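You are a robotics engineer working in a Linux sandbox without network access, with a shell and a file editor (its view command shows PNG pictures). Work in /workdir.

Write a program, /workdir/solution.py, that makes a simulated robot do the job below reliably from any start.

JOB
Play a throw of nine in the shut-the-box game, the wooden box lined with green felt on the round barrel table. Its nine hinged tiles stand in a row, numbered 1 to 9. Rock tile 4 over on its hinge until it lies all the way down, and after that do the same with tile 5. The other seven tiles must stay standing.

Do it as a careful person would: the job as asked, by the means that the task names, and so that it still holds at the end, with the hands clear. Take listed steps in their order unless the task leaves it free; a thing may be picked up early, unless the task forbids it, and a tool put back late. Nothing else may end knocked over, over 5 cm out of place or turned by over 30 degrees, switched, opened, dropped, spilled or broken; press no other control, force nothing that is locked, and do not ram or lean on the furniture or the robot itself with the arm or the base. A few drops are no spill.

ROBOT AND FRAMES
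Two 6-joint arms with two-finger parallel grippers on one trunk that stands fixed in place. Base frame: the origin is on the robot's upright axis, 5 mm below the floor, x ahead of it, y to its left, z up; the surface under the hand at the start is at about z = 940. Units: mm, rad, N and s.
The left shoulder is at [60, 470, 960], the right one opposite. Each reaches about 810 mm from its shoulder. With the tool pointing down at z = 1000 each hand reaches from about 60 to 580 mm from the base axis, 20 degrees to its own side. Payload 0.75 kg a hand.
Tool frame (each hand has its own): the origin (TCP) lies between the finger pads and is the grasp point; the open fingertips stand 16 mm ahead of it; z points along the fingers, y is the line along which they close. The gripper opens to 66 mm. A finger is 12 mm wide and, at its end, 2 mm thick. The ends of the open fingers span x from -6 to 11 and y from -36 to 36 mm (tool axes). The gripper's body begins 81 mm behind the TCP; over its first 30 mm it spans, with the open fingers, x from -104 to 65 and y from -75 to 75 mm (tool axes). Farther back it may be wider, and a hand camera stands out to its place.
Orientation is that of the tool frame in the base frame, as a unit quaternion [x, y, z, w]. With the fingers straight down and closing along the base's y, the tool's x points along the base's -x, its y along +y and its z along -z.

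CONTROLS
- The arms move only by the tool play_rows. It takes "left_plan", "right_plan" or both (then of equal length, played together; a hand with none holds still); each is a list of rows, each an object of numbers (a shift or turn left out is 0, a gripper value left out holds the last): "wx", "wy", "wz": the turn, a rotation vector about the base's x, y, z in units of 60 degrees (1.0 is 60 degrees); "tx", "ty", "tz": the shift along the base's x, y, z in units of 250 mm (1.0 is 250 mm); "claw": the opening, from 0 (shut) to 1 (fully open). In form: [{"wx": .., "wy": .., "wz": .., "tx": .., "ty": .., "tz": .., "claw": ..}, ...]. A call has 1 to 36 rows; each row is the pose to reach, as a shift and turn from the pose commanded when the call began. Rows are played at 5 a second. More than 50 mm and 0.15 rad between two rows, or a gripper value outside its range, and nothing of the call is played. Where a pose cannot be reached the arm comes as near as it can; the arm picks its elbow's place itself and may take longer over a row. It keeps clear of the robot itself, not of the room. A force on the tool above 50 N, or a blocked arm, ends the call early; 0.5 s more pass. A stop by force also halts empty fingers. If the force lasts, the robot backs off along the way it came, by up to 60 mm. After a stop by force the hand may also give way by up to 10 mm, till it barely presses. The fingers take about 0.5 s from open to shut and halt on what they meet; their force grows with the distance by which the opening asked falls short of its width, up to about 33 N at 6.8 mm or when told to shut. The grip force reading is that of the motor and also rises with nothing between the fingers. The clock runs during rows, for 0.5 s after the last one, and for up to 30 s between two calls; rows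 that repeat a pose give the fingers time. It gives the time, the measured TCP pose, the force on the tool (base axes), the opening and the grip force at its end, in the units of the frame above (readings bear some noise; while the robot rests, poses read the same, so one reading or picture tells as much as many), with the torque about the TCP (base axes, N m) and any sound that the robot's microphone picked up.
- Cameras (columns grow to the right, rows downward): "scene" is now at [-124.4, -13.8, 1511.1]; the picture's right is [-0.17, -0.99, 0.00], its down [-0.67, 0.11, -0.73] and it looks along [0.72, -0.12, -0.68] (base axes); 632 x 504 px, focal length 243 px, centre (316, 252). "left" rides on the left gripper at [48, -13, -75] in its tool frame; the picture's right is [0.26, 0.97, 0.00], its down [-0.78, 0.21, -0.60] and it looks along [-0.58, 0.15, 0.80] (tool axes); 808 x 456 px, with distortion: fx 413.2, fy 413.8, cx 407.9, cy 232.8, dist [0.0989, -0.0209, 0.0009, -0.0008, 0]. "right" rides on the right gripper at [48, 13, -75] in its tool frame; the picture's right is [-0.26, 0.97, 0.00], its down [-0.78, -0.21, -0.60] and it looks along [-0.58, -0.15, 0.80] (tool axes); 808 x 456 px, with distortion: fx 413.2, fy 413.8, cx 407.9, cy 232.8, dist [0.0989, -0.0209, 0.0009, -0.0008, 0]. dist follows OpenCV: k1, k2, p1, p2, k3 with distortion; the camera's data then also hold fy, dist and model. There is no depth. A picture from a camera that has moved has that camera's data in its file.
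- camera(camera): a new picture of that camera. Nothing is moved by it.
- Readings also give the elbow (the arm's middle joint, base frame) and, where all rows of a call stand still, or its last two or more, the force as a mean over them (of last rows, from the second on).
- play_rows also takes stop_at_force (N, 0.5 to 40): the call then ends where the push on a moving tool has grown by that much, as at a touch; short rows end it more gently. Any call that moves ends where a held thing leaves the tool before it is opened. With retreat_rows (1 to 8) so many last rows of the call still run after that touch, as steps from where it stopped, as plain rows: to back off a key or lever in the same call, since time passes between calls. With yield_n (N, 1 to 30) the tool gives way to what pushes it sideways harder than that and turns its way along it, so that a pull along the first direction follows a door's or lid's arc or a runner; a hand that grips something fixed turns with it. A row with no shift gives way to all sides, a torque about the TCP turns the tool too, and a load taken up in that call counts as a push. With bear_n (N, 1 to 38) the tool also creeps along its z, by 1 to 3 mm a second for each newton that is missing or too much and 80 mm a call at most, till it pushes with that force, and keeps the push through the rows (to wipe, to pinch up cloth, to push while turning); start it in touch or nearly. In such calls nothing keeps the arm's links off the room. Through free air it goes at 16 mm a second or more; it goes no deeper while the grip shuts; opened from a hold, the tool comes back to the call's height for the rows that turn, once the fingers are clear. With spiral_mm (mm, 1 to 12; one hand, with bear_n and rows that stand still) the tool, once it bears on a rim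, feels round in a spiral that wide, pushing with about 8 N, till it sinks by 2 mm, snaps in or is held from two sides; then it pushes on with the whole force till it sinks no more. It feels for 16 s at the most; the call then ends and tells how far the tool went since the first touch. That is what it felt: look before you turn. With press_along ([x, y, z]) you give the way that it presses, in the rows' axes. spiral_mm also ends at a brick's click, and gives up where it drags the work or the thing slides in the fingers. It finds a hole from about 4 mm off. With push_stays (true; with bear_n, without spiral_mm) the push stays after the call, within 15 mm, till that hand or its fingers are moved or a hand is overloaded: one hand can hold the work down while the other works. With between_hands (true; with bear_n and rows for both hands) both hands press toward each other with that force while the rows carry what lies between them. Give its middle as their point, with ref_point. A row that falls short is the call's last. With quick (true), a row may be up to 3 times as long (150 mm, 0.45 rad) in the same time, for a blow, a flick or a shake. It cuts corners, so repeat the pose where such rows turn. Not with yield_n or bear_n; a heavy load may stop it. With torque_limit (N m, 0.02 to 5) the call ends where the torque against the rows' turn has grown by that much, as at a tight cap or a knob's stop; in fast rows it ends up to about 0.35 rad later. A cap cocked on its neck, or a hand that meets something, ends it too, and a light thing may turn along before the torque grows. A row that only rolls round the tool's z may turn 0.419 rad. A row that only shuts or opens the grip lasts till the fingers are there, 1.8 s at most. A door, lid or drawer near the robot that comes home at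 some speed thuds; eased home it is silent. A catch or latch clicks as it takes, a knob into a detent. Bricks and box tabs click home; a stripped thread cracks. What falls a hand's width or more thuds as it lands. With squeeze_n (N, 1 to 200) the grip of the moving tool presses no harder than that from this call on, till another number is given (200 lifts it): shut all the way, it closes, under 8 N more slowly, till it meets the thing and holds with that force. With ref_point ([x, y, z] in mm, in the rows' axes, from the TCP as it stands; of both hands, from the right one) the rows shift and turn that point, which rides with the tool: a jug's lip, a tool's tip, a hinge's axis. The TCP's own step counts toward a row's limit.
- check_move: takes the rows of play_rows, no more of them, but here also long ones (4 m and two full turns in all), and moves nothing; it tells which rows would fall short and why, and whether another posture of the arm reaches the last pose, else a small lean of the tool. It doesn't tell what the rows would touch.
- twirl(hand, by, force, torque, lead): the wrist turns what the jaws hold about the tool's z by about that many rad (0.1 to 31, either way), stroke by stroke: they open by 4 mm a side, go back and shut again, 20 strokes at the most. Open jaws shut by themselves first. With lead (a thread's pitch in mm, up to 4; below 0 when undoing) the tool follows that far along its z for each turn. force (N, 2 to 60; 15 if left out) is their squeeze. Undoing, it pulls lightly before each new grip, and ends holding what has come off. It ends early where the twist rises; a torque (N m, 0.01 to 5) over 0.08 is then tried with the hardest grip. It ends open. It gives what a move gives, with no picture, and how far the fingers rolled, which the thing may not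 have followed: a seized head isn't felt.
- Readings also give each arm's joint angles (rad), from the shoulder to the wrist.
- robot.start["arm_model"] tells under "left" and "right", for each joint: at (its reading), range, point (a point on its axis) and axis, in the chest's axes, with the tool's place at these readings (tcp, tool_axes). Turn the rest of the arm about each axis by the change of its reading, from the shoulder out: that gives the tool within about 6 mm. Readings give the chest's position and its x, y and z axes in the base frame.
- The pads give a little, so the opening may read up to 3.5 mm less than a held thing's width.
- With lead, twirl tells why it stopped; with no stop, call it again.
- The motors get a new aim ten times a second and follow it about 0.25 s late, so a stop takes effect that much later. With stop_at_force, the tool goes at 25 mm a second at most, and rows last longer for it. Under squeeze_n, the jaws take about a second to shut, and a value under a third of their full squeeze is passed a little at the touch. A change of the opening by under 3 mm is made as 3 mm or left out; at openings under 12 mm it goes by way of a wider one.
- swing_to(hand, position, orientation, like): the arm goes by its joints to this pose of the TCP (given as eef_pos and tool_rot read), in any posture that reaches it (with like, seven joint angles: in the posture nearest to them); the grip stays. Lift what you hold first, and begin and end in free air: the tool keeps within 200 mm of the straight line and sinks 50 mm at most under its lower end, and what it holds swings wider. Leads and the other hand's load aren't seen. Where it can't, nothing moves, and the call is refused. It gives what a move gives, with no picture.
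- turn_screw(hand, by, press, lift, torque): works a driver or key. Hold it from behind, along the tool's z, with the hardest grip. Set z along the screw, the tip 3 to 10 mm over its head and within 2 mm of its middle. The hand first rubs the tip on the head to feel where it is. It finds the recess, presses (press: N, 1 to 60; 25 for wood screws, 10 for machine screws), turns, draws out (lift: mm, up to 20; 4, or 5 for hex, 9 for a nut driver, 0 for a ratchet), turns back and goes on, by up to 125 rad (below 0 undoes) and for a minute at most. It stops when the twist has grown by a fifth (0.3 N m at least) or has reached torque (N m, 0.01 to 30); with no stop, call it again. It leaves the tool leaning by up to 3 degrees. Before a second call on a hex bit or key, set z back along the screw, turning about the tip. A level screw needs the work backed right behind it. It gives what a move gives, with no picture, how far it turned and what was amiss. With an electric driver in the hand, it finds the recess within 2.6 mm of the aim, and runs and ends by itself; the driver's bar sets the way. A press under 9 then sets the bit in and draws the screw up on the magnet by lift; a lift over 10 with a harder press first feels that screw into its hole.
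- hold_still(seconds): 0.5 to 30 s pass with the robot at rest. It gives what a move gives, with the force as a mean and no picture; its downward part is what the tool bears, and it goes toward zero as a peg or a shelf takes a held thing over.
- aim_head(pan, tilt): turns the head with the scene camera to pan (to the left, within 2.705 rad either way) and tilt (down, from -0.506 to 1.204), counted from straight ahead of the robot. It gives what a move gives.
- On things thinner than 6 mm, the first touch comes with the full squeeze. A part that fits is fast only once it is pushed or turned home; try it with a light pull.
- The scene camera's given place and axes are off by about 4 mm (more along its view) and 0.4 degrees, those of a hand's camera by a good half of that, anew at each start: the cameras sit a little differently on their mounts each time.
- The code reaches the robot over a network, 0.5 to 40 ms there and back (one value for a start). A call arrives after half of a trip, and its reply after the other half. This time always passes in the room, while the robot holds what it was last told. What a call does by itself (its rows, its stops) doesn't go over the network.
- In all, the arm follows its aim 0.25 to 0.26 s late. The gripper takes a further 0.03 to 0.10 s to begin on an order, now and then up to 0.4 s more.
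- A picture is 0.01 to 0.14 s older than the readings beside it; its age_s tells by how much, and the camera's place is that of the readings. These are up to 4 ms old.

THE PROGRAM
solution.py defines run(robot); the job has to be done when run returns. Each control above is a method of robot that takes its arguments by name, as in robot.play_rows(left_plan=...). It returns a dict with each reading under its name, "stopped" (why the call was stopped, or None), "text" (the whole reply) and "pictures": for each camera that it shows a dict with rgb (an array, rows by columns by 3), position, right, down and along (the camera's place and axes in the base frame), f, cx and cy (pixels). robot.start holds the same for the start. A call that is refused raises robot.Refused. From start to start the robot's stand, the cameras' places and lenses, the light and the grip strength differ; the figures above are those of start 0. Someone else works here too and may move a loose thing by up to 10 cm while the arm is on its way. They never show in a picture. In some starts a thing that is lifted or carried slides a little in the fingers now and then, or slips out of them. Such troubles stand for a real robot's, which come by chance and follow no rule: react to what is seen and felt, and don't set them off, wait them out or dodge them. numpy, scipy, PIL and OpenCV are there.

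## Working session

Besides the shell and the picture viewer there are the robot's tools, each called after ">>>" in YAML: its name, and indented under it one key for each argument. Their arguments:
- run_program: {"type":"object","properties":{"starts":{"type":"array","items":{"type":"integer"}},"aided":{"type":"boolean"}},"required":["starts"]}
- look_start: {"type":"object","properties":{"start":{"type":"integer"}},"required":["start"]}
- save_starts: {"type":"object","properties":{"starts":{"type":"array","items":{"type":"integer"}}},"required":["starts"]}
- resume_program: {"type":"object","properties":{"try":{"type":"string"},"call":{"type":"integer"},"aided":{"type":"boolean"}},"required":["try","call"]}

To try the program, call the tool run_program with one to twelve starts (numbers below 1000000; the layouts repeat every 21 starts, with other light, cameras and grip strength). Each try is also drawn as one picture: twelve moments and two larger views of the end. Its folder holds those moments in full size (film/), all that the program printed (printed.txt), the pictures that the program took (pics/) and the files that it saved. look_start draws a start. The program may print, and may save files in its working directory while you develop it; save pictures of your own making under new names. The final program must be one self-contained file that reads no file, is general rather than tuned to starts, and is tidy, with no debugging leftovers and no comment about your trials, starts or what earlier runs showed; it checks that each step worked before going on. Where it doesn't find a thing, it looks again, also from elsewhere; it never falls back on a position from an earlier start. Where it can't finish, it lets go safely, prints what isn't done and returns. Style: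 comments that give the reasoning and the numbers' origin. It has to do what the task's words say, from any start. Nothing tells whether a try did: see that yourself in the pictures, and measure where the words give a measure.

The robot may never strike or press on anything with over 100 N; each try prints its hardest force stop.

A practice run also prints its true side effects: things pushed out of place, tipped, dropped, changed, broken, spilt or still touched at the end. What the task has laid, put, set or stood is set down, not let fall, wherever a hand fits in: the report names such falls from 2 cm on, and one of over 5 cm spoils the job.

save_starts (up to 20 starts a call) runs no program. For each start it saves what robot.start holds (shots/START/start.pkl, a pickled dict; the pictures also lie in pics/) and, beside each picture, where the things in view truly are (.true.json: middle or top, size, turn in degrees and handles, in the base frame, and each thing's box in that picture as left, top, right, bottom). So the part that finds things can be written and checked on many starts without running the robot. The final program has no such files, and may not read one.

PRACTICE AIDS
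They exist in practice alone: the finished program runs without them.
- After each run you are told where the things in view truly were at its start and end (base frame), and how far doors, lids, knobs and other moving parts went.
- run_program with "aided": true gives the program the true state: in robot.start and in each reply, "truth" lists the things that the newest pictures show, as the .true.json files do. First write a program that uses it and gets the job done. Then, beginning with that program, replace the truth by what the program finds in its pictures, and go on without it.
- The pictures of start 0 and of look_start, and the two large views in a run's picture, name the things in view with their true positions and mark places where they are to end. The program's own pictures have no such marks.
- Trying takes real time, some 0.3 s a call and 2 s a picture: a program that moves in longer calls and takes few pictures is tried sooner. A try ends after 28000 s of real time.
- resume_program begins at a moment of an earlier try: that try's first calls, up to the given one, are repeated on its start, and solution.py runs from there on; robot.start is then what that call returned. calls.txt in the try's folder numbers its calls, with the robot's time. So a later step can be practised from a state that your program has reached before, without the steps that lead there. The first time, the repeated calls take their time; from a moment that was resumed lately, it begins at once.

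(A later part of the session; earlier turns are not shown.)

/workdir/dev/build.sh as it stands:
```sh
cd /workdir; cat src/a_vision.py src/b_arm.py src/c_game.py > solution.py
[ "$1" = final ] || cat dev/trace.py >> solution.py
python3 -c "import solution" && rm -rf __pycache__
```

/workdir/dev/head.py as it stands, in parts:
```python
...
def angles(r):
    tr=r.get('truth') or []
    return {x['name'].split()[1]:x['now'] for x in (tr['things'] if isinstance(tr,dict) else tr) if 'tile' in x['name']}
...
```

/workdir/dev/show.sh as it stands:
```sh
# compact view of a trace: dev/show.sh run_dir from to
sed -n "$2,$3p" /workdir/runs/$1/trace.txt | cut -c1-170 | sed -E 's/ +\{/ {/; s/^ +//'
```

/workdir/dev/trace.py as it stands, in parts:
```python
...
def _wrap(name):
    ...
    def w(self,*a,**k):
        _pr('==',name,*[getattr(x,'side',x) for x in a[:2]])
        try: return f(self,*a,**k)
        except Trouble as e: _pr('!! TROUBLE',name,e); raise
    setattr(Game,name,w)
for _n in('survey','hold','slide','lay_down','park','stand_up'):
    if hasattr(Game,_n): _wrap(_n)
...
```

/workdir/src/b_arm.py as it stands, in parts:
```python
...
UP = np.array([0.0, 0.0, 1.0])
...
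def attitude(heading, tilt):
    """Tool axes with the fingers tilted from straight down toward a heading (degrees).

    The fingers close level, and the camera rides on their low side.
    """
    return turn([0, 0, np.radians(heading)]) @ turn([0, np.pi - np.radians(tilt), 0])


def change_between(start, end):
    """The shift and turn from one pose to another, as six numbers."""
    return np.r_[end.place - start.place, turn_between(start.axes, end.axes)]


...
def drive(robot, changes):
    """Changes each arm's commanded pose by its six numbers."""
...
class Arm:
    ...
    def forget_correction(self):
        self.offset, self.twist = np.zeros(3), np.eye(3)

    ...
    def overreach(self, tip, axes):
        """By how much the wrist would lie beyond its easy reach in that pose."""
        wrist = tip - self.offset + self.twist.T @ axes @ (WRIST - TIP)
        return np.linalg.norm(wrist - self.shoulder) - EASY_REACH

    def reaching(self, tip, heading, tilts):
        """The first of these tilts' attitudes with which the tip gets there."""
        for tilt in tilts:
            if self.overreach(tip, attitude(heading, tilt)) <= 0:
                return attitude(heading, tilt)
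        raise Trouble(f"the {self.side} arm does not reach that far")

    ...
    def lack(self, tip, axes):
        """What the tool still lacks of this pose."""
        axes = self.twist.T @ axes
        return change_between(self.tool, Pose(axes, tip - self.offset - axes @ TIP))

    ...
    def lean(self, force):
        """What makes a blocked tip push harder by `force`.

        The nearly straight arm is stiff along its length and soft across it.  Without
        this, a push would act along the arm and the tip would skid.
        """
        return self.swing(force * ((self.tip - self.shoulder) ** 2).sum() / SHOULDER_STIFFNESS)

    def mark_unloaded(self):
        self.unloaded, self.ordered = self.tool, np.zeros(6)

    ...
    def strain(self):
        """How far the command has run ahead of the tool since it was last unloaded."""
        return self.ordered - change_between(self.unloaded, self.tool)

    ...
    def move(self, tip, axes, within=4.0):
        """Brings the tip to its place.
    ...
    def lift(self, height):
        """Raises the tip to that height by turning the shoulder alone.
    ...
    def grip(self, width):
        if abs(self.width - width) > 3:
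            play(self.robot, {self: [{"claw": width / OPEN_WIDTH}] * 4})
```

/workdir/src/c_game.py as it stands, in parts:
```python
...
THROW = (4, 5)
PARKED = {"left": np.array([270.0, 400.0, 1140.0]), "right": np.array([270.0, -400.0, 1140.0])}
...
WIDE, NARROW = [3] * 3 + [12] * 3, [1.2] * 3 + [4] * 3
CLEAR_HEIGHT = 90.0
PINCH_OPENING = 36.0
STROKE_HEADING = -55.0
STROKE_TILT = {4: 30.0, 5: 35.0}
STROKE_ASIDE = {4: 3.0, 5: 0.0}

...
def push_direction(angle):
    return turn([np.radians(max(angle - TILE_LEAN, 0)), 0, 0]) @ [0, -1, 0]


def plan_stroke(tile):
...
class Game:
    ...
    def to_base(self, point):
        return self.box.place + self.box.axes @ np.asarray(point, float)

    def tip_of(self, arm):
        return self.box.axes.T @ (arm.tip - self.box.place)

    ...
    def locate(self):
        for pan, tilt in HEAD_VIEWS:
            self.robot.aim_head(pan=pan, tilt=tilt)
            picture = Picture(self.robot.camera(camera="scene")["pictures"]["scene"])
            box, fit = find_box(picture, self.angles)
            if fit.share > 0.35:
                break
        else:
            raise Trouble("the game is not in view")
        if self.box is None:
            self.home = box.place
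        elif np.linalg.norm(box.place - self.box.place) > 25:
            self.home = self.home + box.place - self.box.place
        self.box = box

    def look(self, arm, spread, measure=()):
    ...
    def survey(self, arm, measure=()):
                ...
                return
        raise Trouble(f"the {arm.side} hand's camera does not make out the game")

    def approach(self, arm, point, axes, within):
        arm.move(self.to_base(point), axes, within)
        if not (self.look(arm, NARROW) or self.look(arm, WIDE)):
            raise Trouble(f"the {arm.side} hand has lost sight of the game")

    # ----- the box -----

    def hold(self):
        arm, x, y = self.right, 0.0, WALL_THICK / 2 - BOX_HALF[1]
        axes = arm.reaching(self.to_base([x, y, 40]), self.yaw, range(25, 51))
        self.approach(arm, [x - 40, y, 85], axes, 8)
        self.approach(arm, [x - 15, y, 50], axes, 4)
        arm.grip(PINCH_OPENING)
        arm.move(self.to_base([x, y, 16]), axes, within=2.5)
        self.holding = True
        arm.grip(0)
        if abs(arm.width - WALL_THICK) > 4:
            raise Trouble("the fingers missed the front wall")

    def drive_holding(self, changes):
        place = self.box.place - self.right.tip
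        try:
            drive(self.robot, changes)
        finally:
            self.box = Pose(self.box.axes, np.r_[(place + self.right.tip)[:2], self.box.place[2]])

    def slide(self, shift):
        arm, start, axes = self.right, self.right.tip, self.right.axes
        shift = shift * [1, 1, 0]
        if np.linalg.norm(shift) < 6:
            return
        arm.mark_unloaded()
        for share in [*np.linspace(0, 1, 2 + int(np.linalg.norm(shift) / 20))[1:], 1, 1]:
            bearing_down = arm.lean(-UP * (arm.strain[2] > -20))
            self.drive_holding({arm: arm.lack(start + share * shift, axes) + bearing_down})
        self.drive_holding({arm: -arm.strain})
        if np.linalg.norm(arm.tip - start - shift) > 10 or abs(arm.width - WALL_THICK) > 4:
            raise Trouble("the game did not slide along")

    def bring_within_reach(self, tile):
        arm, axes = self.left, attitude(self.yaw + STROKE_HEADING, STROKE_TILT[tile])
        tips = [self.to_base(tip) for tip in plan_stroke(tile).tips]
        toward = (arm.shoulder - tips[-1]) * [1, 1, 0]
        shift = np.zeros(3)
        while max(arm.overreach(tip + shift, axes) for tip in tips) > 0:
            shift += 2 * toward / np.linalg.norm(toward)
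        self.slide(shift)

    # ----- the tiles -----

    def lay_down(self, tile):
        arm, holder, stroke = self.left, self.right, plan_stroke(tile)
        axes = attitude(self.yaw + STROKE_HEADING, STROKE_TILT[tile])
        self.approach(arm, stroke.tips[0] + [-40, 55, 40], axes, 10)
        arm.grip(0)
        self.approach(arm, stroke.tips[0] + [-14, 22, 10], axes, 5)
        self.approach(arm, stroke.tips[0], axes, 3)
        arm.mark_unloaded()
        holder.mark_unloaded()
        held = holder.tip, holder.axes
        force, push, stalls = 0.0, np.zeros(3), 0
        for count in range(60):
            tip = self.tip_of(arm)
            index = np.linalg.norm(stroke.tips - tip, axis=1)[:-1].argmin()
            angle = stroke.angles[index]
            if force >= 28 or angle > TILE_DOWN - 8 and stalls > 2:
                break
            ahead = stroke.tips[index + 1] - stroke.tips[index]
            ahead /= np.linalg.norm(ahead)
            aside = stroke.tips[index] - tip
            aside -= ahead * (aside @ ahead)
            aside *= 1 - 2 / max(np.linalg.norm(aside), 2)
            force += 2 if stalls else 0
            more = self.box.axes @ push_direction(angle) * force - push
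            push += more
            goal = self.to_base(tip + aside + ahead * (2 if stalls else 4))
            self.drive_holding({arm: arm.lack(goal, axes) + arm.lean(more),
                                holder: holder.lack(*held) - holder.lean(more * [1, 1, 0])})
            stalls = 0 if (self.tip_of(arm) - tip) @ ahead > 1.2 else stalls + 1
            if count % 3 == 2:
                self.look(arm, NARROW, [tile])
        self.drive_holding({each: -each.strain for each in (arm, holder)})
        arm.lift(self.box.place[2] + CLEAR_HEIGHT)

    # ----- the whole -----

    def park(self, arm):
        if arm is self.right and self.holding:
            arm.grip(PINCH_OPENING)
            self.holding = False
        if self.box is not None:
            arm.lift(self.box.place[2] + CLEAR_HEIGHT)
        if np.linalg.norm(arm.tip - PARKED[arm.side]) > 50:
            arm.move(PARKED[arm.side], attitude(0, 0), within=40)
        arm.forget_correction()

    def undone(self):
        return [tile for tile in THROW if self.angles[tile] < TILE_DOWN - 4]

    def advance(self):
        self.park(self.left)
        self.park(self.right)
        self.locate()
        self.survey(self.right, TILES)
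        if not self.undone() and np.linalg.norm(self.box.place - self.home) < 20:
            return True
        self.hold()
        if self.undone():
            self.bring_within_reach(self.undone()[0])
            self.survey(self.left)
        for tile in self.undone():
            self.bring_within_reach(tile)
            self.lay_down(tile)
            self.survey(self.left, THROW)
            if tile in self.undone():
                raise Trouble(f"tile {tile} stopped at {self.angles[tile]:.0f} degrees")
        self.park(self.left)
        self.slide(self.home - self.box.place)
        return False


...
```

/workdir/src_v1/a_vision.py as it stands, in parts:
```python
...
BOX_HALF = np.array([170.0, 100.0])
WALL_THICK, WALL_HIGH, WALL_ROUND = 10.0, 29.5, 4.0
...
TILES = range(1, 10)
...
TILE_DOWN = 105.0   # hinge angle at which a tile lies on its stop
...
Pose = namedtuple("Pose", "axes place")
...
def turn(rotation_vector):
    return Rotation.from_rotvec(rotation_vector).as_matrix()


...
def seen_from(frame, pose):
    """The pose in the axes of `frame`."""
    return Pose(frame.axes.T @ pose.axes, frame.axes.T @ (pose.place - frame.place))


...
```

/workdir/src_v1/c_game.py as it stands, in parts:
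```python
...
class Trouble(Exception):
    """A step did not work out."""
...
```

```bash
cd /workdir; sh dev/show.sh 012_start16 126 330
```

```text
109 l d[1 -4 0] tip[-32.3 91.7 51.2] F[-14 17 -7] | r d[-0 -0 -0] F[9 8 9] {4: 56.4}(512 -23 955 y11)
LOOK 24 l OK ev143 sh0.67 doff[0.2 0.5 0.0] tw[-2 1 0] tip[-32.2 92.4 50.9] {4: 56.5} {4: 56.4}(512 -23 955 y11)
111 l d[1 -4 0] tip[-31.8 88.1 52.0] F[-14 16 -7] | r d[-1 -0 0] F[8 8 8] {4: 56.4}(512 -23 955 y11)
112 l d[1 -4 0] tip[-31.3 84.5 52.0] F[-15 16 -8] | r d[-1 -0 0] F[-11 -11 -0] {4: 56.4}(512 -23 955 y11)
113 l d[0 -3 2] tip[-32.4 81.0 53.1] F[-15 17 -7] | r d[-0 -0 0] F[-2 -2 0] {4: 56.4}(512 -23 955 y11)
LOOK 25 l OK ev152 sh0.66 doff[-0.2 0.2 -0.2] tw[-2 1 0] tip[-32.7 81.2 53.1] {4: 56.5} {4: 56.4}(512 -23 955 y11)
115 l d[1 -4 2] tip[-32.4 77.5 55.0] F[-16 18 -8] | r d[-0 -0 0] F[6 5 4] {4: 56.4}(512 -23 955 y11)
116 l d[1 -4 1] tip[-31.8 73.6 55.7] F[-16 18 -7] | r d[-0 -0 0] F[11 11 9] {4: 56.4}(512 -23 955 y11)
117 l d[1 -4 1] tip[-32.1 69.7 57.2] F[-16 20 -8] | r d[-1 -0 0] F[16 16 11] {4: 56.4}(512 -23 955 y11)
LOOK 26 l OK ev173 sh0.66 doff[-1.1 0.9 2.8] tw[-1 1 -0] tip[-33.0 71.0 60.0] {4: 56.5} {4: 56.4}(512 -23 955 y11)
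119 l d[1 -4 0] tip[-32.8 66.9 60.3] F[-16 20 -7] | r d[-0 -0 0] F[16 15 11] {4: 56.4}(512 -23 955 y11)
120 l d[1 -4 0] tip[-33.6 63.2 59.9] F[-14 18 -5] | r d[-0 -0 0] F[19 17 11] {4: 56.4}(512 -23 955 y11)
121 l d[1 -4 -0] tip[-32.6 57.9 60.4] F[-17 20 -8] | r d[-0 -0 0] F[19 18 11] {4: 56.4}(512 -23 955 y11)
LOOK 27 l OK ev171 sh0.64 doff[0.4 -0.4 -1.5] tw[-1 1 0] tip[-31.7 57.9 58.9] {4: 57.0} {4: 56.4}(512 -23 955 y11)
123 l d[1 -4 -1] tip[-31.6 54.0 57.6] F[-16 20 -8] | r d[-0 -0 0] F[18 17 10] {4: 56.4}(512 -23 955 y11)
124 l d[1 -4 -1] tip[-31.9 50.9 56.7] F[-18 21 -9] | r d[-0 0 0] F[8 7 5] {4: 56.4}(512 -23 955 y11)
125 l d[1 -4 -1] tip[-31.9 46.4 55.2] F[-17 22 -8] | r d[-0 0 0] F[0 0 2] {4: 56.4}(512 -23 955 y11)
LOOK 28 l OK ev173 sh0.65 doff[0.2 -0.3 -0.9] tw[-2 1 -0] tip[-31.3 46.5 54.0] {4: 57.0} {4: 56.4}(512 -23 955 y11)
127 l d[1 -4 -2] tip[-29.5 45.0 55.5] F[-19 24 -7] | r d[0 0 0] F[3 -0 2] {4: 56.4}(512 -24 955 y11)
128 l d[-3 -3 -5] tip[-30.0 44.5 55.4] F[-14 20 -1] | r d[-2 4 0] F[-5 -8 -0] {4: 56.5}(512 -25 955 y11)
129 l d[-3 -3 -5] tip[-29.6 45.2 55.4] F[-1 8 9] | r d[-1 5 1] F[-15 -19 0] {4: 56.5}(511 -26 955 y11)
LOOK 29 l OK ev184 sh0.67 doff[-0.4 0.0 -1.1] tw[-2 1 -0] tip[-29.2 45.5 54.4] {4: 57.0} {4: 56.5}(511 -26 955 y11)
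131 l d[-3 -4 -5] tip[-29.0 44.9 54.1] F[-11 22 4] | r d[-1 5 0] F[-9 -15 0] {4: 57.2}(511 -26 955 y11)
132 l d[-3 -4 -5] tip[-28.7 43.6 52.8] F[-13 26 3] | r d[-1 5 1] F[-4 -12 3] {4: 60.8}(512 -25 955 y11)
133 l d[-0 -3 -4] tip[-30.7 39.0 48.5] F[-12 25 4] | r d[0 1 0] F[-5 -13 3] {4: 68.4}(512 -24 955 y11)
LOOK 30 l OK ev180 sh0.63 doff[5.8 -0.3 0.1] tw[-2 1 -1] tip[-25.8 38.1 48.5] {4: 64.0} {4: 68.5}(512 -24 955 y11)
135 l d[-4 -3 -5] tip[-26.2 37.6 48.2] F[9 3 18] | r d[0 -1 0] F[-5 -11 3] {4: 69.3}(512 -24 955 y11)
136 l d[-6 -4 -6] tip[-30.3 33.9 43.2] F[18 -6 22] | r d[-3 3 0] F[6 -4 8] {4: 78.6}(512 -23 955 y11)
137 l d[2 -1 -6] tip[-31.8 32.7 43.0] F[-12 27 7] | r d[0 -3 0] F[1 -10 2] {4: 79.3}(512 -23 955 y11)
LOOK 31 l OK ev136 sh0.56 doff[0.6 -0.9 -2.6] tw[-2 1 -1] tip[-30.9 31.6 40.5] {4: 81.5} {4: 79.3}(512 -23 955 y11)
139 l d[0 -2 -8] tip[-31.2 29.1 36.3] F[-10 25 9] | r d[-1 -0 0] F[17 5 11] {4: 87.3}(512 -23 955 y11)
140 l d[2 -0 -5] tip[-31.4 27.7 33.4] F[-6 20 14] | r d[1 -3 0] F[7 -1 5] {4: 93.0}(512 -23 955 y11)
141 l d[1 -1 -4] tip[-32.7 24.7 28.1] F[-2 13 17] | r d[-0 -2 0] F[20 11 9] {4: 103.0}(512 -23 955 y11)
LOOK 32 l OK ev81 sh0.54 doff[-0.1 -0.8 -0.4] tw[-3 1 -1] tip[-32.7 24.1 27.8] {4: 99.5} {4: 103.0}(512 -23 955 y11)
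143 l d[2 1 -5] tip[-34.1 22.2 26.8] F[-14 27 12] | r d[1 -4 0] F[18 10 6] {4: 105.0}(512 -24 955 y11)
144 l d[0 1 -4] tip[-33.7 20.1 27.2] F[4 4 24] | r d[0 -1 -0] F[11 4 3] {4: 105.0}(512 -24 955 y11)
145 l d[-0 3 -8] tip[-34.3 19.9 26.9] F[5 0 28] | r d[-1 0 0] F[-1 -8 -4] {4: 105.0}(511 -25 955 y11)
LOOK 33 l OK ev102 sh0.55 doff[-1.4 1.5 1.7] tw[-2 1 -0] tip[-34.4 22.0 28.9] {4: 100.5} {4: 105.0}(511 -25 955 y11)
147 l d[-0 1 -8] tip[-35.1 21.5 28.5] F[13 -12 39] | r d[-0 2 0] F[-6 -14 -7] {4: 105.0}(510 -26 955 y11)
148 l d[13 -1 58] tip[-33.8 22.7 28.7] F[-13 18 -3] | r d[11 -11 -5] F[2 3 7] {4: 105.0}(511 -25 955 y11)
149 l d[-2 2 71] tip[-32.4 20.2 71.1] F[-1 3 -9] {4: 105.0}(511 -25 955 y11)
150 l d[-2 2 29] tip[-32.4 20.3 100.9] F[-0 3 -10] {4: 105.0}(511 -25 955 y11)
== survey left (4, 5)
151 l d[-96 75 14] tip[-114.3 112.4 131.0] F[14 -18 6] {4: 105.0}(511 -25 955 y11)
152 l d[-1 2 -16] tip[-118.7 116.2 115.7] F[10 -16 5] {4: 105.0}(511 -25 955 y11)
153 l d[0 0 0] tip[-118.2 116.8 114.5] w66 F[11 -21 9] {4: 105.0}(511 -25 955 y11)
LOOK 34 l OK ev220 sh0.66 doff[-8.8 -0.6 4.1] tw[-1 2 -1] tip[-127.0 116.3 118.5] {4: 101.0} {4: 105.0}(511 -25 955 y11)
== slide [0. 0. 0.]
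== lay_down 5
155 l d[73 59 -27] tip[-42.5 159.0 92.5] F[14 -15 5] {4: 105.0}(511 -25 955 y11)
LOOK 35 l OK ev276 sh0.73 doff[5.0 -0.3 -1.5] tw[-2 1 0] tip[-37.5 158.9 91.2] {} {4: 105.0}(511 -25 955 y11)
157 l d[0 0 0] tip[-37.3 158.8 91.0] w0 F[11 -10 1] {4: 105.0}(511 -25 955 y11)
158 l d[27 -30 -29] tip[-18.4 129.8 72.4] F[-12 13 -4] {4: 105.0}(511 -25 955 y11)
159 l d[3 -5 -10] tip[-15.0 123.4 64.0] F[-15 14 -5] {4: 105.0}(511 -25 955 y11)
LOOK 36 l OK ev148 sh0.66 doff[0.6 1.2 0.2] tw[-2 1 0] tip[-14.2 124.9 64.2] {} {4: 105.0}(511 -25 955 y11)
161 l d[16 -20 -12] tip[-2.7 101.6 51.1] F[-16 15 -6] {4: 105.0}(511 -25 955 y11)
LOOK 37 l OK ev144 sh0.65 doff[0.4 -0.2 -0.5] tw[-2 1 0] tip[-2.0 101.5 50.5] {} {4: 105.0}(511 -25 955 y11)
163 l d[1 -4 0] tip[-1.7 97.6 50.1] F[-11 11 -3] | r d[-0 -0 0] F[2 3 5] {4: 105.0}(511 -25 955 y11)
164 l d[1 -4 -0] tip[-1.9 93.0 50.1] F[-15 15 -5] | r d[-0 -0 0] F[1 2 5] {4: 105.0}(511 -25 955 y11)
165 l d[1 -4 0] tip[-2.2 88.6 49.6] F[-15 16 -6] | r d[-0 -0 0] F[-10 -9 -1] {4: 105.0}(511 -25 955 y11)
LOOK 38 l OK ev151 sh0.65 doff[0.1 0.4 -0.1] tw[-2 1 0] tip[-1.7 89.2 49.6] {} {4: 105.0}(511 -25 955 y11)
167 l d[1 -4 1] tip[-1.3 86.0 50.9] F[-16 18 -6] | r d[-0 -0 0] F[-9 -8 0] {4: 105.0}(511 -25 955 y11)
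168 l d[1 -4 0] tip[0.5 84.4 50.8] F[-17 21 -5] | r d[-0 -0 0] F[-1 -3 2] {4: 105.0}(512 -26 955 y11)
169 l d[-2 -4 0] tip[0.4 85.2 50.8] F[-16 23 -6] | r d[-4 4 0] F[6 3 6] {4: 105.0}(513 -27 955 y10)
LOOK 39 l OK ev155 sh0.65 doff[-1.3 0.4 -0.0] tw[-2 1 1] tip[-1.1 86.1 51.0] {} {4: 105.0}(513 -27 955 y10)
171 l d[-2 -4 -0] tip[-0.7 85.1 50.9] F[-20 26 -5] | r d[-4 5 0] F[-6 -13 -1] {4: 105.0}(513 -28 955 y10)
172 l d[-2 -4 -0] tip[0.0 85.4 51.1] F[-22 29 -6] | r d[-4 6 0] F[2 -10 4] {4: 105.0}(514 -29 955 y10)
173 l d[-2 -4 -0] tip[-0.1 84.7 51.5] F[-6 15 5] | r d[-5 6 0] F[11 -5 8] {4: 105.0, 5: 1.5}(514 -29 955 y10)
LOOK 40 l OK ev151 sh0.64 doff[-0.7 0.0 -0.1] tw[-2 1 1] tip[-0.7 85.0 51.3] {} {4: 105.0, 5: 1.5}(514 -29 955 y10)
175 l d[-2 -4 1] tip[-0.9 82.7 51.8] F[-9 20 4] | r d[-4 7 0] F[2 -16 2] {4: 105.0, 5: 4.1}(514 -29 955 y10)
176 l d[1 -4 2] tip[-0.7 79.1 53.3] F[-19 32 -6] | r d[-2 3 0] F[15 -5 11] {4: 105.0, 5: 9.2}(514 -29 955 y10)
177 l d[1 -4 2] tip[-0.0 76.6 53.2] F[-20 34 -6] | r d[-2 3 0] F[7 -14 7] {4: 105.0, 5: 12.5}(514 -29 955 y10)
LOOK 41 l OK ev113 sh0.53 doff[-0.0 0.5 0.2] tw[-2 1 0] tip[-0.1 77.1 53.3] {5: 9.0} {4: 105.0, 5: 12.5}(514 -29 955 y10)
179 l d[-0 -4 2] tip[1.1 74.7 53.4] F[-20 35 -6] | r d[-2 3 0] F[15 -8 8] {4: 105.0, 5: 17.5}(514 -27 955 y10)
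180 l d[-1 -4 3] tip[0.3 71.5 53.7] F[-17 31 -5] | r d[-2 2 0] F[1 -21 1] {4: 105.0, 5: 22.4}(514 -26 955 y10)
181 l d[-1 -4 3] tip[1.2 67.5 55.3] F[-11 24 -2] | r d[-2 1 0] F[13 -12 7] {4: 105.0, 5: 26.2}(514 -26 955 y10)
LOOK 42 l OK ev117 sh0.52 doff[-4.9 1.6 3.1] tw[-1 1 1] tip[-4.0 69.3 58.6] {5: 29.5} {4: 105.0, 5: 26.2}(514 -26 955 y10)
183 l d[1 -4 -0] tip[-9.9 58.0 68.5] F[-12 21 2] | r d[-1 1 0] F[23 -1 11] {4: 105.0, 5: 39.0}(509 -21 955 y11)
184 l d[6 -1 -19] tip[-7.5 43.7 67.6] F[-16 24 5] | r d[3 -6 0] F[14 -6 3] {4: 105.0, 5: 48.2}(509 -21 955 y11)
185 l d[5 2 -16] tip[-5.2 40.6 57.6] F[-17 22 7] | r d[3 -6 0] F[18 -2 4] {4: 105.0, 5: 60.6}(509 -21 955 y11)
LOOK 43 l OK ev120 sh0.52 doff[11.6 -3.2 -5.0] tw[-2 1 -0] tip[6.6 37.4 53.0] {5: 56.0} {4: 105.0, 5: 60.6}(509 -21 955 y11)
187 l d[-5 -2 -10] tip[6.8 40.0 44.7] F[-10 18 11] | r d[4 -7 0] F[12 -1 2] {4: 105.0, 5: 66.7}(508 -21 955 y10)
188 l d[-7 -6 -2] tip[6.2 38.7 44.5] F[2 8 17] | r d[4 -5 0] F[-2 -11 -2] {4: 105.0, 5: 67.1}(506 -23 955 y10)
189 l d[-9 -7 -3] tip[7.0 38.5 42.5] F[16 -2 24] | r d[4 -1 0] F[6 -3 4] {4: 105.0, 5: 70.9}(506 -23 955 y10)
LOOK 44 l OK ev125 sh0.53 doff[-5.1 1.8 0.6] tw[-2 1 1] tip[2.1 40.7 43.2] {5: 67.5} {4: 105.0, 5: 71.0}(506 -23 955 y10)
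191 l d[-1 -5 -1] tip[-0.0 38.0 42.6] F[-12 28 10] | r d[6 -3 0] F[-2 -8 1] {4: 105.0, 5: 71.6}(507 -25 955 y11)
192 l d[-0 -5 -3] tip[-3.0 36.2 41.2] F[-13 31 10] | r d[1 1 0] F[2 -9 5] {4: 105.0, 5: 74.6}(508 -28 955 y12)
193 l d[4 -5 -2] tip[-4.5 33.4 37.9] F[-15 32 10] | r d[1 1 0] F[-2 -10 3] {4: 105.0, 5: 85.2}(510 -29 955 y12)
LOOK 45 l OK ev116 sh0.51 doff[4.5 -0.6 0.3] tw[-2 1 -2] tip[-1.6 34.3 38.0] {5: 84.0} {4: 105.0, 5: 85.2}(510 -29 955 y12)
195 l d[2 -2 -6] tip[-4.1 28.4 35.2] F[-9 23 15] | r d[1 -0 0] F[-7 -15 1] {4: 105.0, 5: 94.6}(510 -29 955 y12)
196 l d[3 1 -6] tip[-6.2 23.4 29.7] F[-14 26 12] | r d[1 -1 0] F[-20 -26 -6] {4: 105.0, 5: 105.0}(510 -29 955 y13)
197 l d[5 4 -6] tip[-6.8 20.0 29.9] F[8 -3 26] | r d[1 -1 0] F[-18 -23 -6] {4: 105.0, 5: 105.0}(510 -29 955 y13)
LOOK 46 l OK ev103 sh0.49 doff[1.0 -0.5 -0.8] tw[-2 1 -2] tip[-5.9 19.6 29.0] {5: 104.5} {4: 105.0, 5: 105.0}(510 -29 955 y13)
199 l d[2 4 -9] tip[-5.9 19.6 29.2] F[-4 9 20] | r d[-2 2 0] F[-10 -17 -2] {4: 105.0, 5: 105.0}(510 -29 955 y13)
200 l d[2 4 -9] tip[-5.8 19.6 29.1] F[-4 4 27] | r d[-2 3 0] F[-18 -27 -8] {4: 105.0, 5: 105.0}(510 -29 955 y13)
201 l d[7 -7 59] tip[-5.6 18.6 29.3] F[-19 22 -5] | r d[11 -18 -7] F[2 3 6] {4: 105.0, 5: 105.0}(510 -28 955 y13)
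202 l d[-2 2 70] tip[-4.2 15.6 70.6] F[11 -12 -1] {4: 105.0, 5: 105.0}(510 -28 955 y13)
203 l d[-2 2 29] tip[-5.2 16.5 98.1] F[4 -2 -6] {4: 105.0, 5: 105.0}(510 -28 955 y13)
== survey left (4, 5)
204 l d[-123 72 17] tip[-113.5 112.2 133.3] F[14 -18 7] {4: 105.0, 5: 105.0}(510 -28 955 y13)
205 l d[-1 2 -18] tip[-118.3 116.3 115.6] F[11 -20 9] {4: 105.0, 5: 105.0}(510 -28 955 y13)
206 l d[0 0 0] tip[-118.1 116.4 115.5] w66 F[5 -10 2] {4: 105.0, 5: 105.0}(510 -28 955 y13)
LOOK 47 l OK ev223 sh0.65 doff[-5.1 4.3 5.4] tw[-1 3 -3] tip[-123.1 120.8 120.9] {4: 104.5, 5: 103.0} {4: 105.0, 5: 105.0}(510 -28 955 y13)
== park left
208 l d[-93 336 80] tip[-152.6 468.4 217.4] F[7 -5 4] {4: 105.0, 5: 105.0}(510 -28 955 y12)
== slide [104.9 -80.7   1.6]
209 r d[15 -11 -2] tip[11.7 -105.2 16.1] F[-20 -14 -0] {4: 105.0, 5: 105.0}(525 -35 955 y11)
210 r d[18 -15 -2] tip[15.3 -110.2 16.1] F[-21 -13 -0] {4: 105.0, 5: 105.0}(542 -48 955 y11)
211 r d[16 -14 -2] tip[14.2 -109.1 16.2] F[-22 -12 0] {4: 105.0, 5: 105.0}(557 -59 955 y11)
212 r d[15 -13 -2] tip[13.8 -110.4 16.3] F[-22 -11 0] {4: 105.0, 5: 105.0}(572 -72 955 y11)
213 r d[15 -12 -3] tip[13.7 -107.8 16.2] F[-23 -9 2] {4: 105.0, 5: 105.0}(587 -83 955 y11)
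214 r d[15 -13 -3] tip[13.1 -108.6 16.1] F[-24 -8 4] {4: 105.0, 5: 105.0}(601 -94 955 y11)
215 r d[15 -13 -3] tip[13.6 -109.3 16.1] F[-26 -9 3] {4: 105.0, 5: 105.0}(616 -106 955 y11)
216 r d[0 -1 -3] tip[2.1 -95.2 15.9] F[16 13 21] {4: 105.0, 5: 105.0}(617 -106 955 y11)
217 r d[-1 -1 -2] tip[0.9 -94.7 15.9] F[-20 -7 6] {4: 105.0, 5: 105.0}(617 -106 955 y11)
218 r d[-1 12 22] tip[2.2 -94.1 16.0] F[16 8 13] {4: 105.0, 5: 105.0}(618 -106 955 y11)
== park left
== park right
219 r d[0 0 0] tip[1.1 -94.5 15.9] w36 F[16 8 6] {4: 105.0, 5: 105.0}(618 -106 955 y11)
220 r d[-2 -1 84] tip[5.0 -93.6 68.5] F[2 2 -8] {4: 105.0, 5: 105.0}(618 -106 955 y11)
221 r d[-3 -1 31] tip[4.2 -94.3 104.9] F[29 16 9] {4: 105.0, 5: 105.0}(618 -106 955 y11)
222 r d[-364 -199 95] tip[-398.1 -219.6 230.8] F[10 4 9] {4: 105.0, 5: 105.0}(618 -106 955 y11)
FIND [ 618.6 -107.1  938.1] 11.5 ev86 sh0.63 {4: 105.0, 5: 105.0}(618 -106 955 y11)
== survey right range(1, 10)
225 r d[203 245 -119] tip[-153.8 -17.7 111.0] F[-14 -10 -5] {4: 105.0, 5: 105.0}(618 -106 955 y11)
226 r d[0 0 0] tip[-153.3 -16.9 111.5] w66 F[1 1 1] {4: 105.0, 5: 105.0}(618 -106 955 y11)
LOOK 48 r OK ev283 sh0.74 doff[0.6 -5.3 0.6] tw[-2 1 1] tip[-152.5 -22.0 112.4] {4: 104.0, 5: 103.5} {4: 105.0, 5: 105.0}(618 -106 955 y11)
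== park left
== park right
228 r d[-196 -241 88] tip[-393.1 -215.1 205.3] F[10 4 7] {4: 105.0, 5: 105.0}(618 -106 955 y11)
```

```bash
cd /workdir; cp -r src src_v2; python3 - <<'EOF'
import re
s=open('src/c_game.py').read()
a=s.index("    # ----- the box -----")
new='''    # ----- the box -----

    def hold(self):
        arm, x, y = self.right, HOLD_X, WALL_THICK / 2 - BOX_HALF[1]
        axes = arm.reaching(self.to_base([x, y, 40]), self.yaw, range(25, 51))
        self.approach(arm, [x - 40, y, 85], axes, 8)
        self.approach(arm, [x - 15, y, 50], axes, 4)
        arm.grip(PINCH_OPENING)
        arm.move(self.to_base([x, y, 15]), axes, within=2.5)
        self.holding = True
        arm.grip(0)
        if abs(arm.width - WALL_THICK) > 4:
            raise Trouble("the fingers missed the front wall")

    def drive_holding(self, changes):
        place = self.box.place - self.right.tip
        try:
            drive(self.robot, changes)
        finally:
            self.box = Pose(self.box.axes, np.r_[(place + self.right.tip)[:2], self.box.place[2]])

    def slide(self, goal):
        arm, box = self.right, self.box
        change = change_between(box, goal) * [1, 1, 0, 0, 0, 1]
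        travel = np.linalg.norm(change[:3]) + BOX_HALF[0] * abs(change[5])
        if travel < 6:
            return
        hand = seen_from(box, Pose(arm.axes, arm.tip))
        arm.mark_unloaded()
        for share in [*np.linspace(0, 1, 2 + int(travel / 20))[1:], 1, 1]:
            axes = turn(share * change[3:]) @ box.axes
            tip = box.place + share * change[:3] + axes @ hand.place
            bearing_down = arm.lean(-UP * (arm.strain[2] > -20))
            self.drive_holding({arm: arm.lack(tip, axes @ hand.axes) + bearing_down})
        self.drive_holding({arm: -arm.strain})
        if np.linalg.norm(arm.tip - tip) > 12 or abs(arm.width - WALL_THICK) > 4:
            raise Trouble("the game did not slide along")

    def bring_within_reach(self, tile):
        arm, axes = self.left, attitude(self.yaw + STROKE_HEADING, STROKE_TILT[tile])
        tips = [self.to_base(tip) for tip in plan_stroke(tile).tips]
        toward = (arm.shoulder - tips[-1]) * [1, 1, 0]
        shift = np.zeros(3)
        while max(arm.overreach(tip + shift, axes) for tip in tips) > 0:
            shift += 2 * toward / np.linalg.norm(toward)
        self.slide(Pose(self.box.axes, self.box.place + shift))

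    # ----- the tiles -----

    def stay(self, held):
        return self.right.lack(np.r_[held.place[:2], self.right.tip[2]], held.axes)

    def stroke(self, tile):
        arm, holder, stroke = self.left, self.right, plan_stroke(tile)
        axes = attitude(self.yaw + STROKE_HEADING, STROKE_TILT[tile])
        holder.mark_unloaded()
        held = Pose(holder.axes, holder.tip)
        for _ in range(4):
            self.drive_holding({holder: self.stay(held) + holder.lean(-UP * HOLD_DOWN / 4)})
        held = Pose(holder.axes, holder.tip)
        self.approach(arm, stroke.tips[0] + [-40, 55, 40], axes, 10)
        arm.grip(0)
        self.approach(arm, stroke.tips[0] + [-14, 22, 10], axes, 5)
        self.approach(arm, stroke.tips[0], axes, 3)
        arm.mark_unloaded()
        force, push, stalls = 0.0, np.zeros(3), 0
        for count in range(60):
            tip = self.tip_of(arm)
            index = np.linalg.norm(stroke.tips - tip, axis=1)[:-1].argmin()
            angle = stroke.angles[index]
            ahead = stroke.tips[index + 1] - stroke.tips[index]
            ahead /= np.linalg.norm(ahead)
            aside = stroke.tips[index] - tip
            aside -= ahead * (aside @ ahead)
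            if force >= 28 or angle > TILE_DOWN - 8 and stalls > 2:
                break
            if np.linalg.norm(aside) > 8 or np.linalg.norm((holder.tip - held.place)[:2]) > 10:
                break
            aside *= 1 - 2 / max(np.linalg.norm(aside), 2)
            force += 2 if stalls else 0
            more = self.box.axes @ push_direction(angle) * force - push
            push += more
            goal = self.to_base(tip + aside + ahead * (2 if stalls else 4))
            self.drive_holding({arm: arm.lack(goal, axes) + arm.lean(more),
                                holder: self.stay(held) - holder.lean(more * [0.5, 0.5, 0])})
            stalls = 0 if (self.tip_of(arm) - tip) @ ahead > 1.2 else stalls + 1
            if count % 2 and not self.look(arm, NARROW, [tile]):
                break
        self.drive_holding({arm: -arm.strain, holder: holder.lean(push * [0.5, 0.5, 0])})
        arm.lift(self.box.place[2] + CLEAR_HEIGHT)
        self.drive_holding({holder: -holder.strain})

    def lay_down(self, tile):
        for _ in range(5):
            self.bring_within_reach(tile)
            self.stroke(tile)
            self.survey(self.left, THROW)
            if tile not in self.undone():
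                return
        raise Trouble(f"tile {tile} stopped at {self.angles[tile]:.0f} degrees")

    # ----- the whole -----

    def park(self, arm):
        if arm is self.right and self.holding:
            arm.grip(PINCH_OPENING)
            self.holding = False
        if self.box is not None:
            arm.lift(self.box.place[2] + CLEAR_HEIGHT)
        if np.linalg.norm(arm.tip - PARKED[arm.side]) > 50:
            arm.move(PARKED[arm.side], attitude(0, 0), within=40)
        arm.forget_correction()

    def undone(self):
        return [tile for tile in THROW if self.angles[tile] < TILE_DOWN - 4]

    def advance(self):
        self.park(self.left)
        self.park(self.right)
        self.locate()
        self.survey(self.right, TILES)
        if not self.undone() and np.linalg.norm(self.box.place - self.home.place) < 20:
            return True
        self.hold()
        if self.undone():
            self.bring_within_reach(self.undone()[0])
            self.locate()
            self.survey(self.left)
        for tile in self.undone():
            self.lay_down(tile)
        self.park(self.left)
        self.locate()
        self.slide(self.home)
        return False


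def run(robot):
    game = Game(robot)
    for _ in range(4):
        try:
            if game.advance():
                break
        except (Trouble, robot.Refused) as trouble:
            print(f"Trying again: {trouble}")
    game.park(game.left)
    game.park(game.right)
'''
s=s[:a]+new
s=s.replace('''            self.home = box.place
        elif np.linalg.norm(box.place - self.box.place) > 25:
            self.home = self.home + box.place - self.box.place
''','''            self.home = box
        elif np.linalg.norm(box.place - self.box.place) > 25 and not self.holding:
            self.home = Pose(self.home.axes, self.home.place + box.place - self.box.place)
''')
s=s.replace("PINCH_OPENING = 36.0\n","PINCH_OPENING = 36.0\nHOLD_X = -17.0\nHOLD_DOWN = 20.0\n")
open('src/c_game.py','w').write(s)
t=open('dev/trace.py').read()
t=t.replace("('survey','hold','slide','lay_down','park','stand_up')","('survey','hold','slide','stroke','park','stand_up')")
t=t.replace("*[getattr(x,'side',x) for x in a[:2]]","*[getattr(x,'side',getattr(x,'place',x)) for x in a[:2]]")
open('dev/trace.py','w').write(t)
EOF
sh dev/build.sh; rm -f trace.txt
```

```text
(no output)
```

>>> run_program:
  starts: [16]
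  aided: true

```text
start 16: the program ran to its end; ended at 376 s after 289 calls; force stops 0; side effects: none; picture: runs/013_start16/film.png
truly, at the start (base frame, mm): number four tile middle [586.0, -42.0, 982.0], turned to -0.0 degrees (shut 0.0, open 105.0); number five tile middle [620.0, -43.0, 982.0], turned to -0.0 degrees (shut 0.0, open 105.0); number one tile middle [484.0, -40.0, 982.0], turned to -0.0 degrees (shut 0.0, open 105.0); cork coaster middle [436.0, 214.0, 941.0], turned 179.0 degrees; number two tile middle [518.0, -41.0, 982.0], turned to -0.0 degrees (shut 0.0, open 105.0); number three tile middle [552.0, -42.0, 982.0], turned to -0.0 degrees (shut 0.0, open 105.0); die middle [577.0, -159.0, 956.0], turned -156.0 degrees; dice game middle [619.0, -110.0, 955.0], turned -1.0 degrees; number six tile middle [654.0, -44.0, 982.0], turned to -0.0 degrees (shut 0.0, open 105.0); die middle [668.0, -142.0, 956.0], turned -116.0 degrees; number seven tile middle [688.0, -45.0, 982.0], turned to -0.0 degrees (shut 0.0, open 105.0)
truly, at the end (base frame, mm): number four tile middle [584.0, -68.0, 964.0], turned to 105.0 degrees (shut 0.0, open 105.0); number five tile middle [618.0, -67.0, 964.0], turned to 105.0 degrees (shut 0.0, open 105.0); cork coaster middle [436.0, 214.0, 941.0], turned 179.0 degrees; die middle [579.0, -157.0, 956.0], turned -155.0 degrees; number one tile middle [482.0, -40.0, 982.0], turned to -0.0 degrees (shut 0.0, open 105.0)
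truly, parts that move: number four tile turns from 0 (shut) to 105 (open) degrees: -0 at the start, -0 to 105 on the way, 105 at the end; number five tile turns from 0 (shut) to 105 (open) degrees: -0 at the start, -0 to 105 on the way, 105 at the end; number one tile turns from 0 (shut) to 105 (open) degrees: -0 at the start, -0 to -0 on the way, -0 at the end; number two tile turns from 0 (shut) to 105 (open) degrees: -0 at the start, -0 to -0 on the way, -0 at the end; number three tile turns from 0 (shut) to 105 (open) degrees: -0 at the start, -0 to -0 on the way, -0 at the end; number six tile turns from 0 (shut) to 105 (open) degrees: -0 at the start, -0 to -0 on the way, -0 at the end; number seven tile turns from 0 (shut) to 105 (open) degrees: -0 at the start, -0 to -0 on the way, -0 at the end; number eight tile turns from 0 (shut) to 105 (open) degrees: -0 at the start, -0 to -0 on the way, -0 at the end
```

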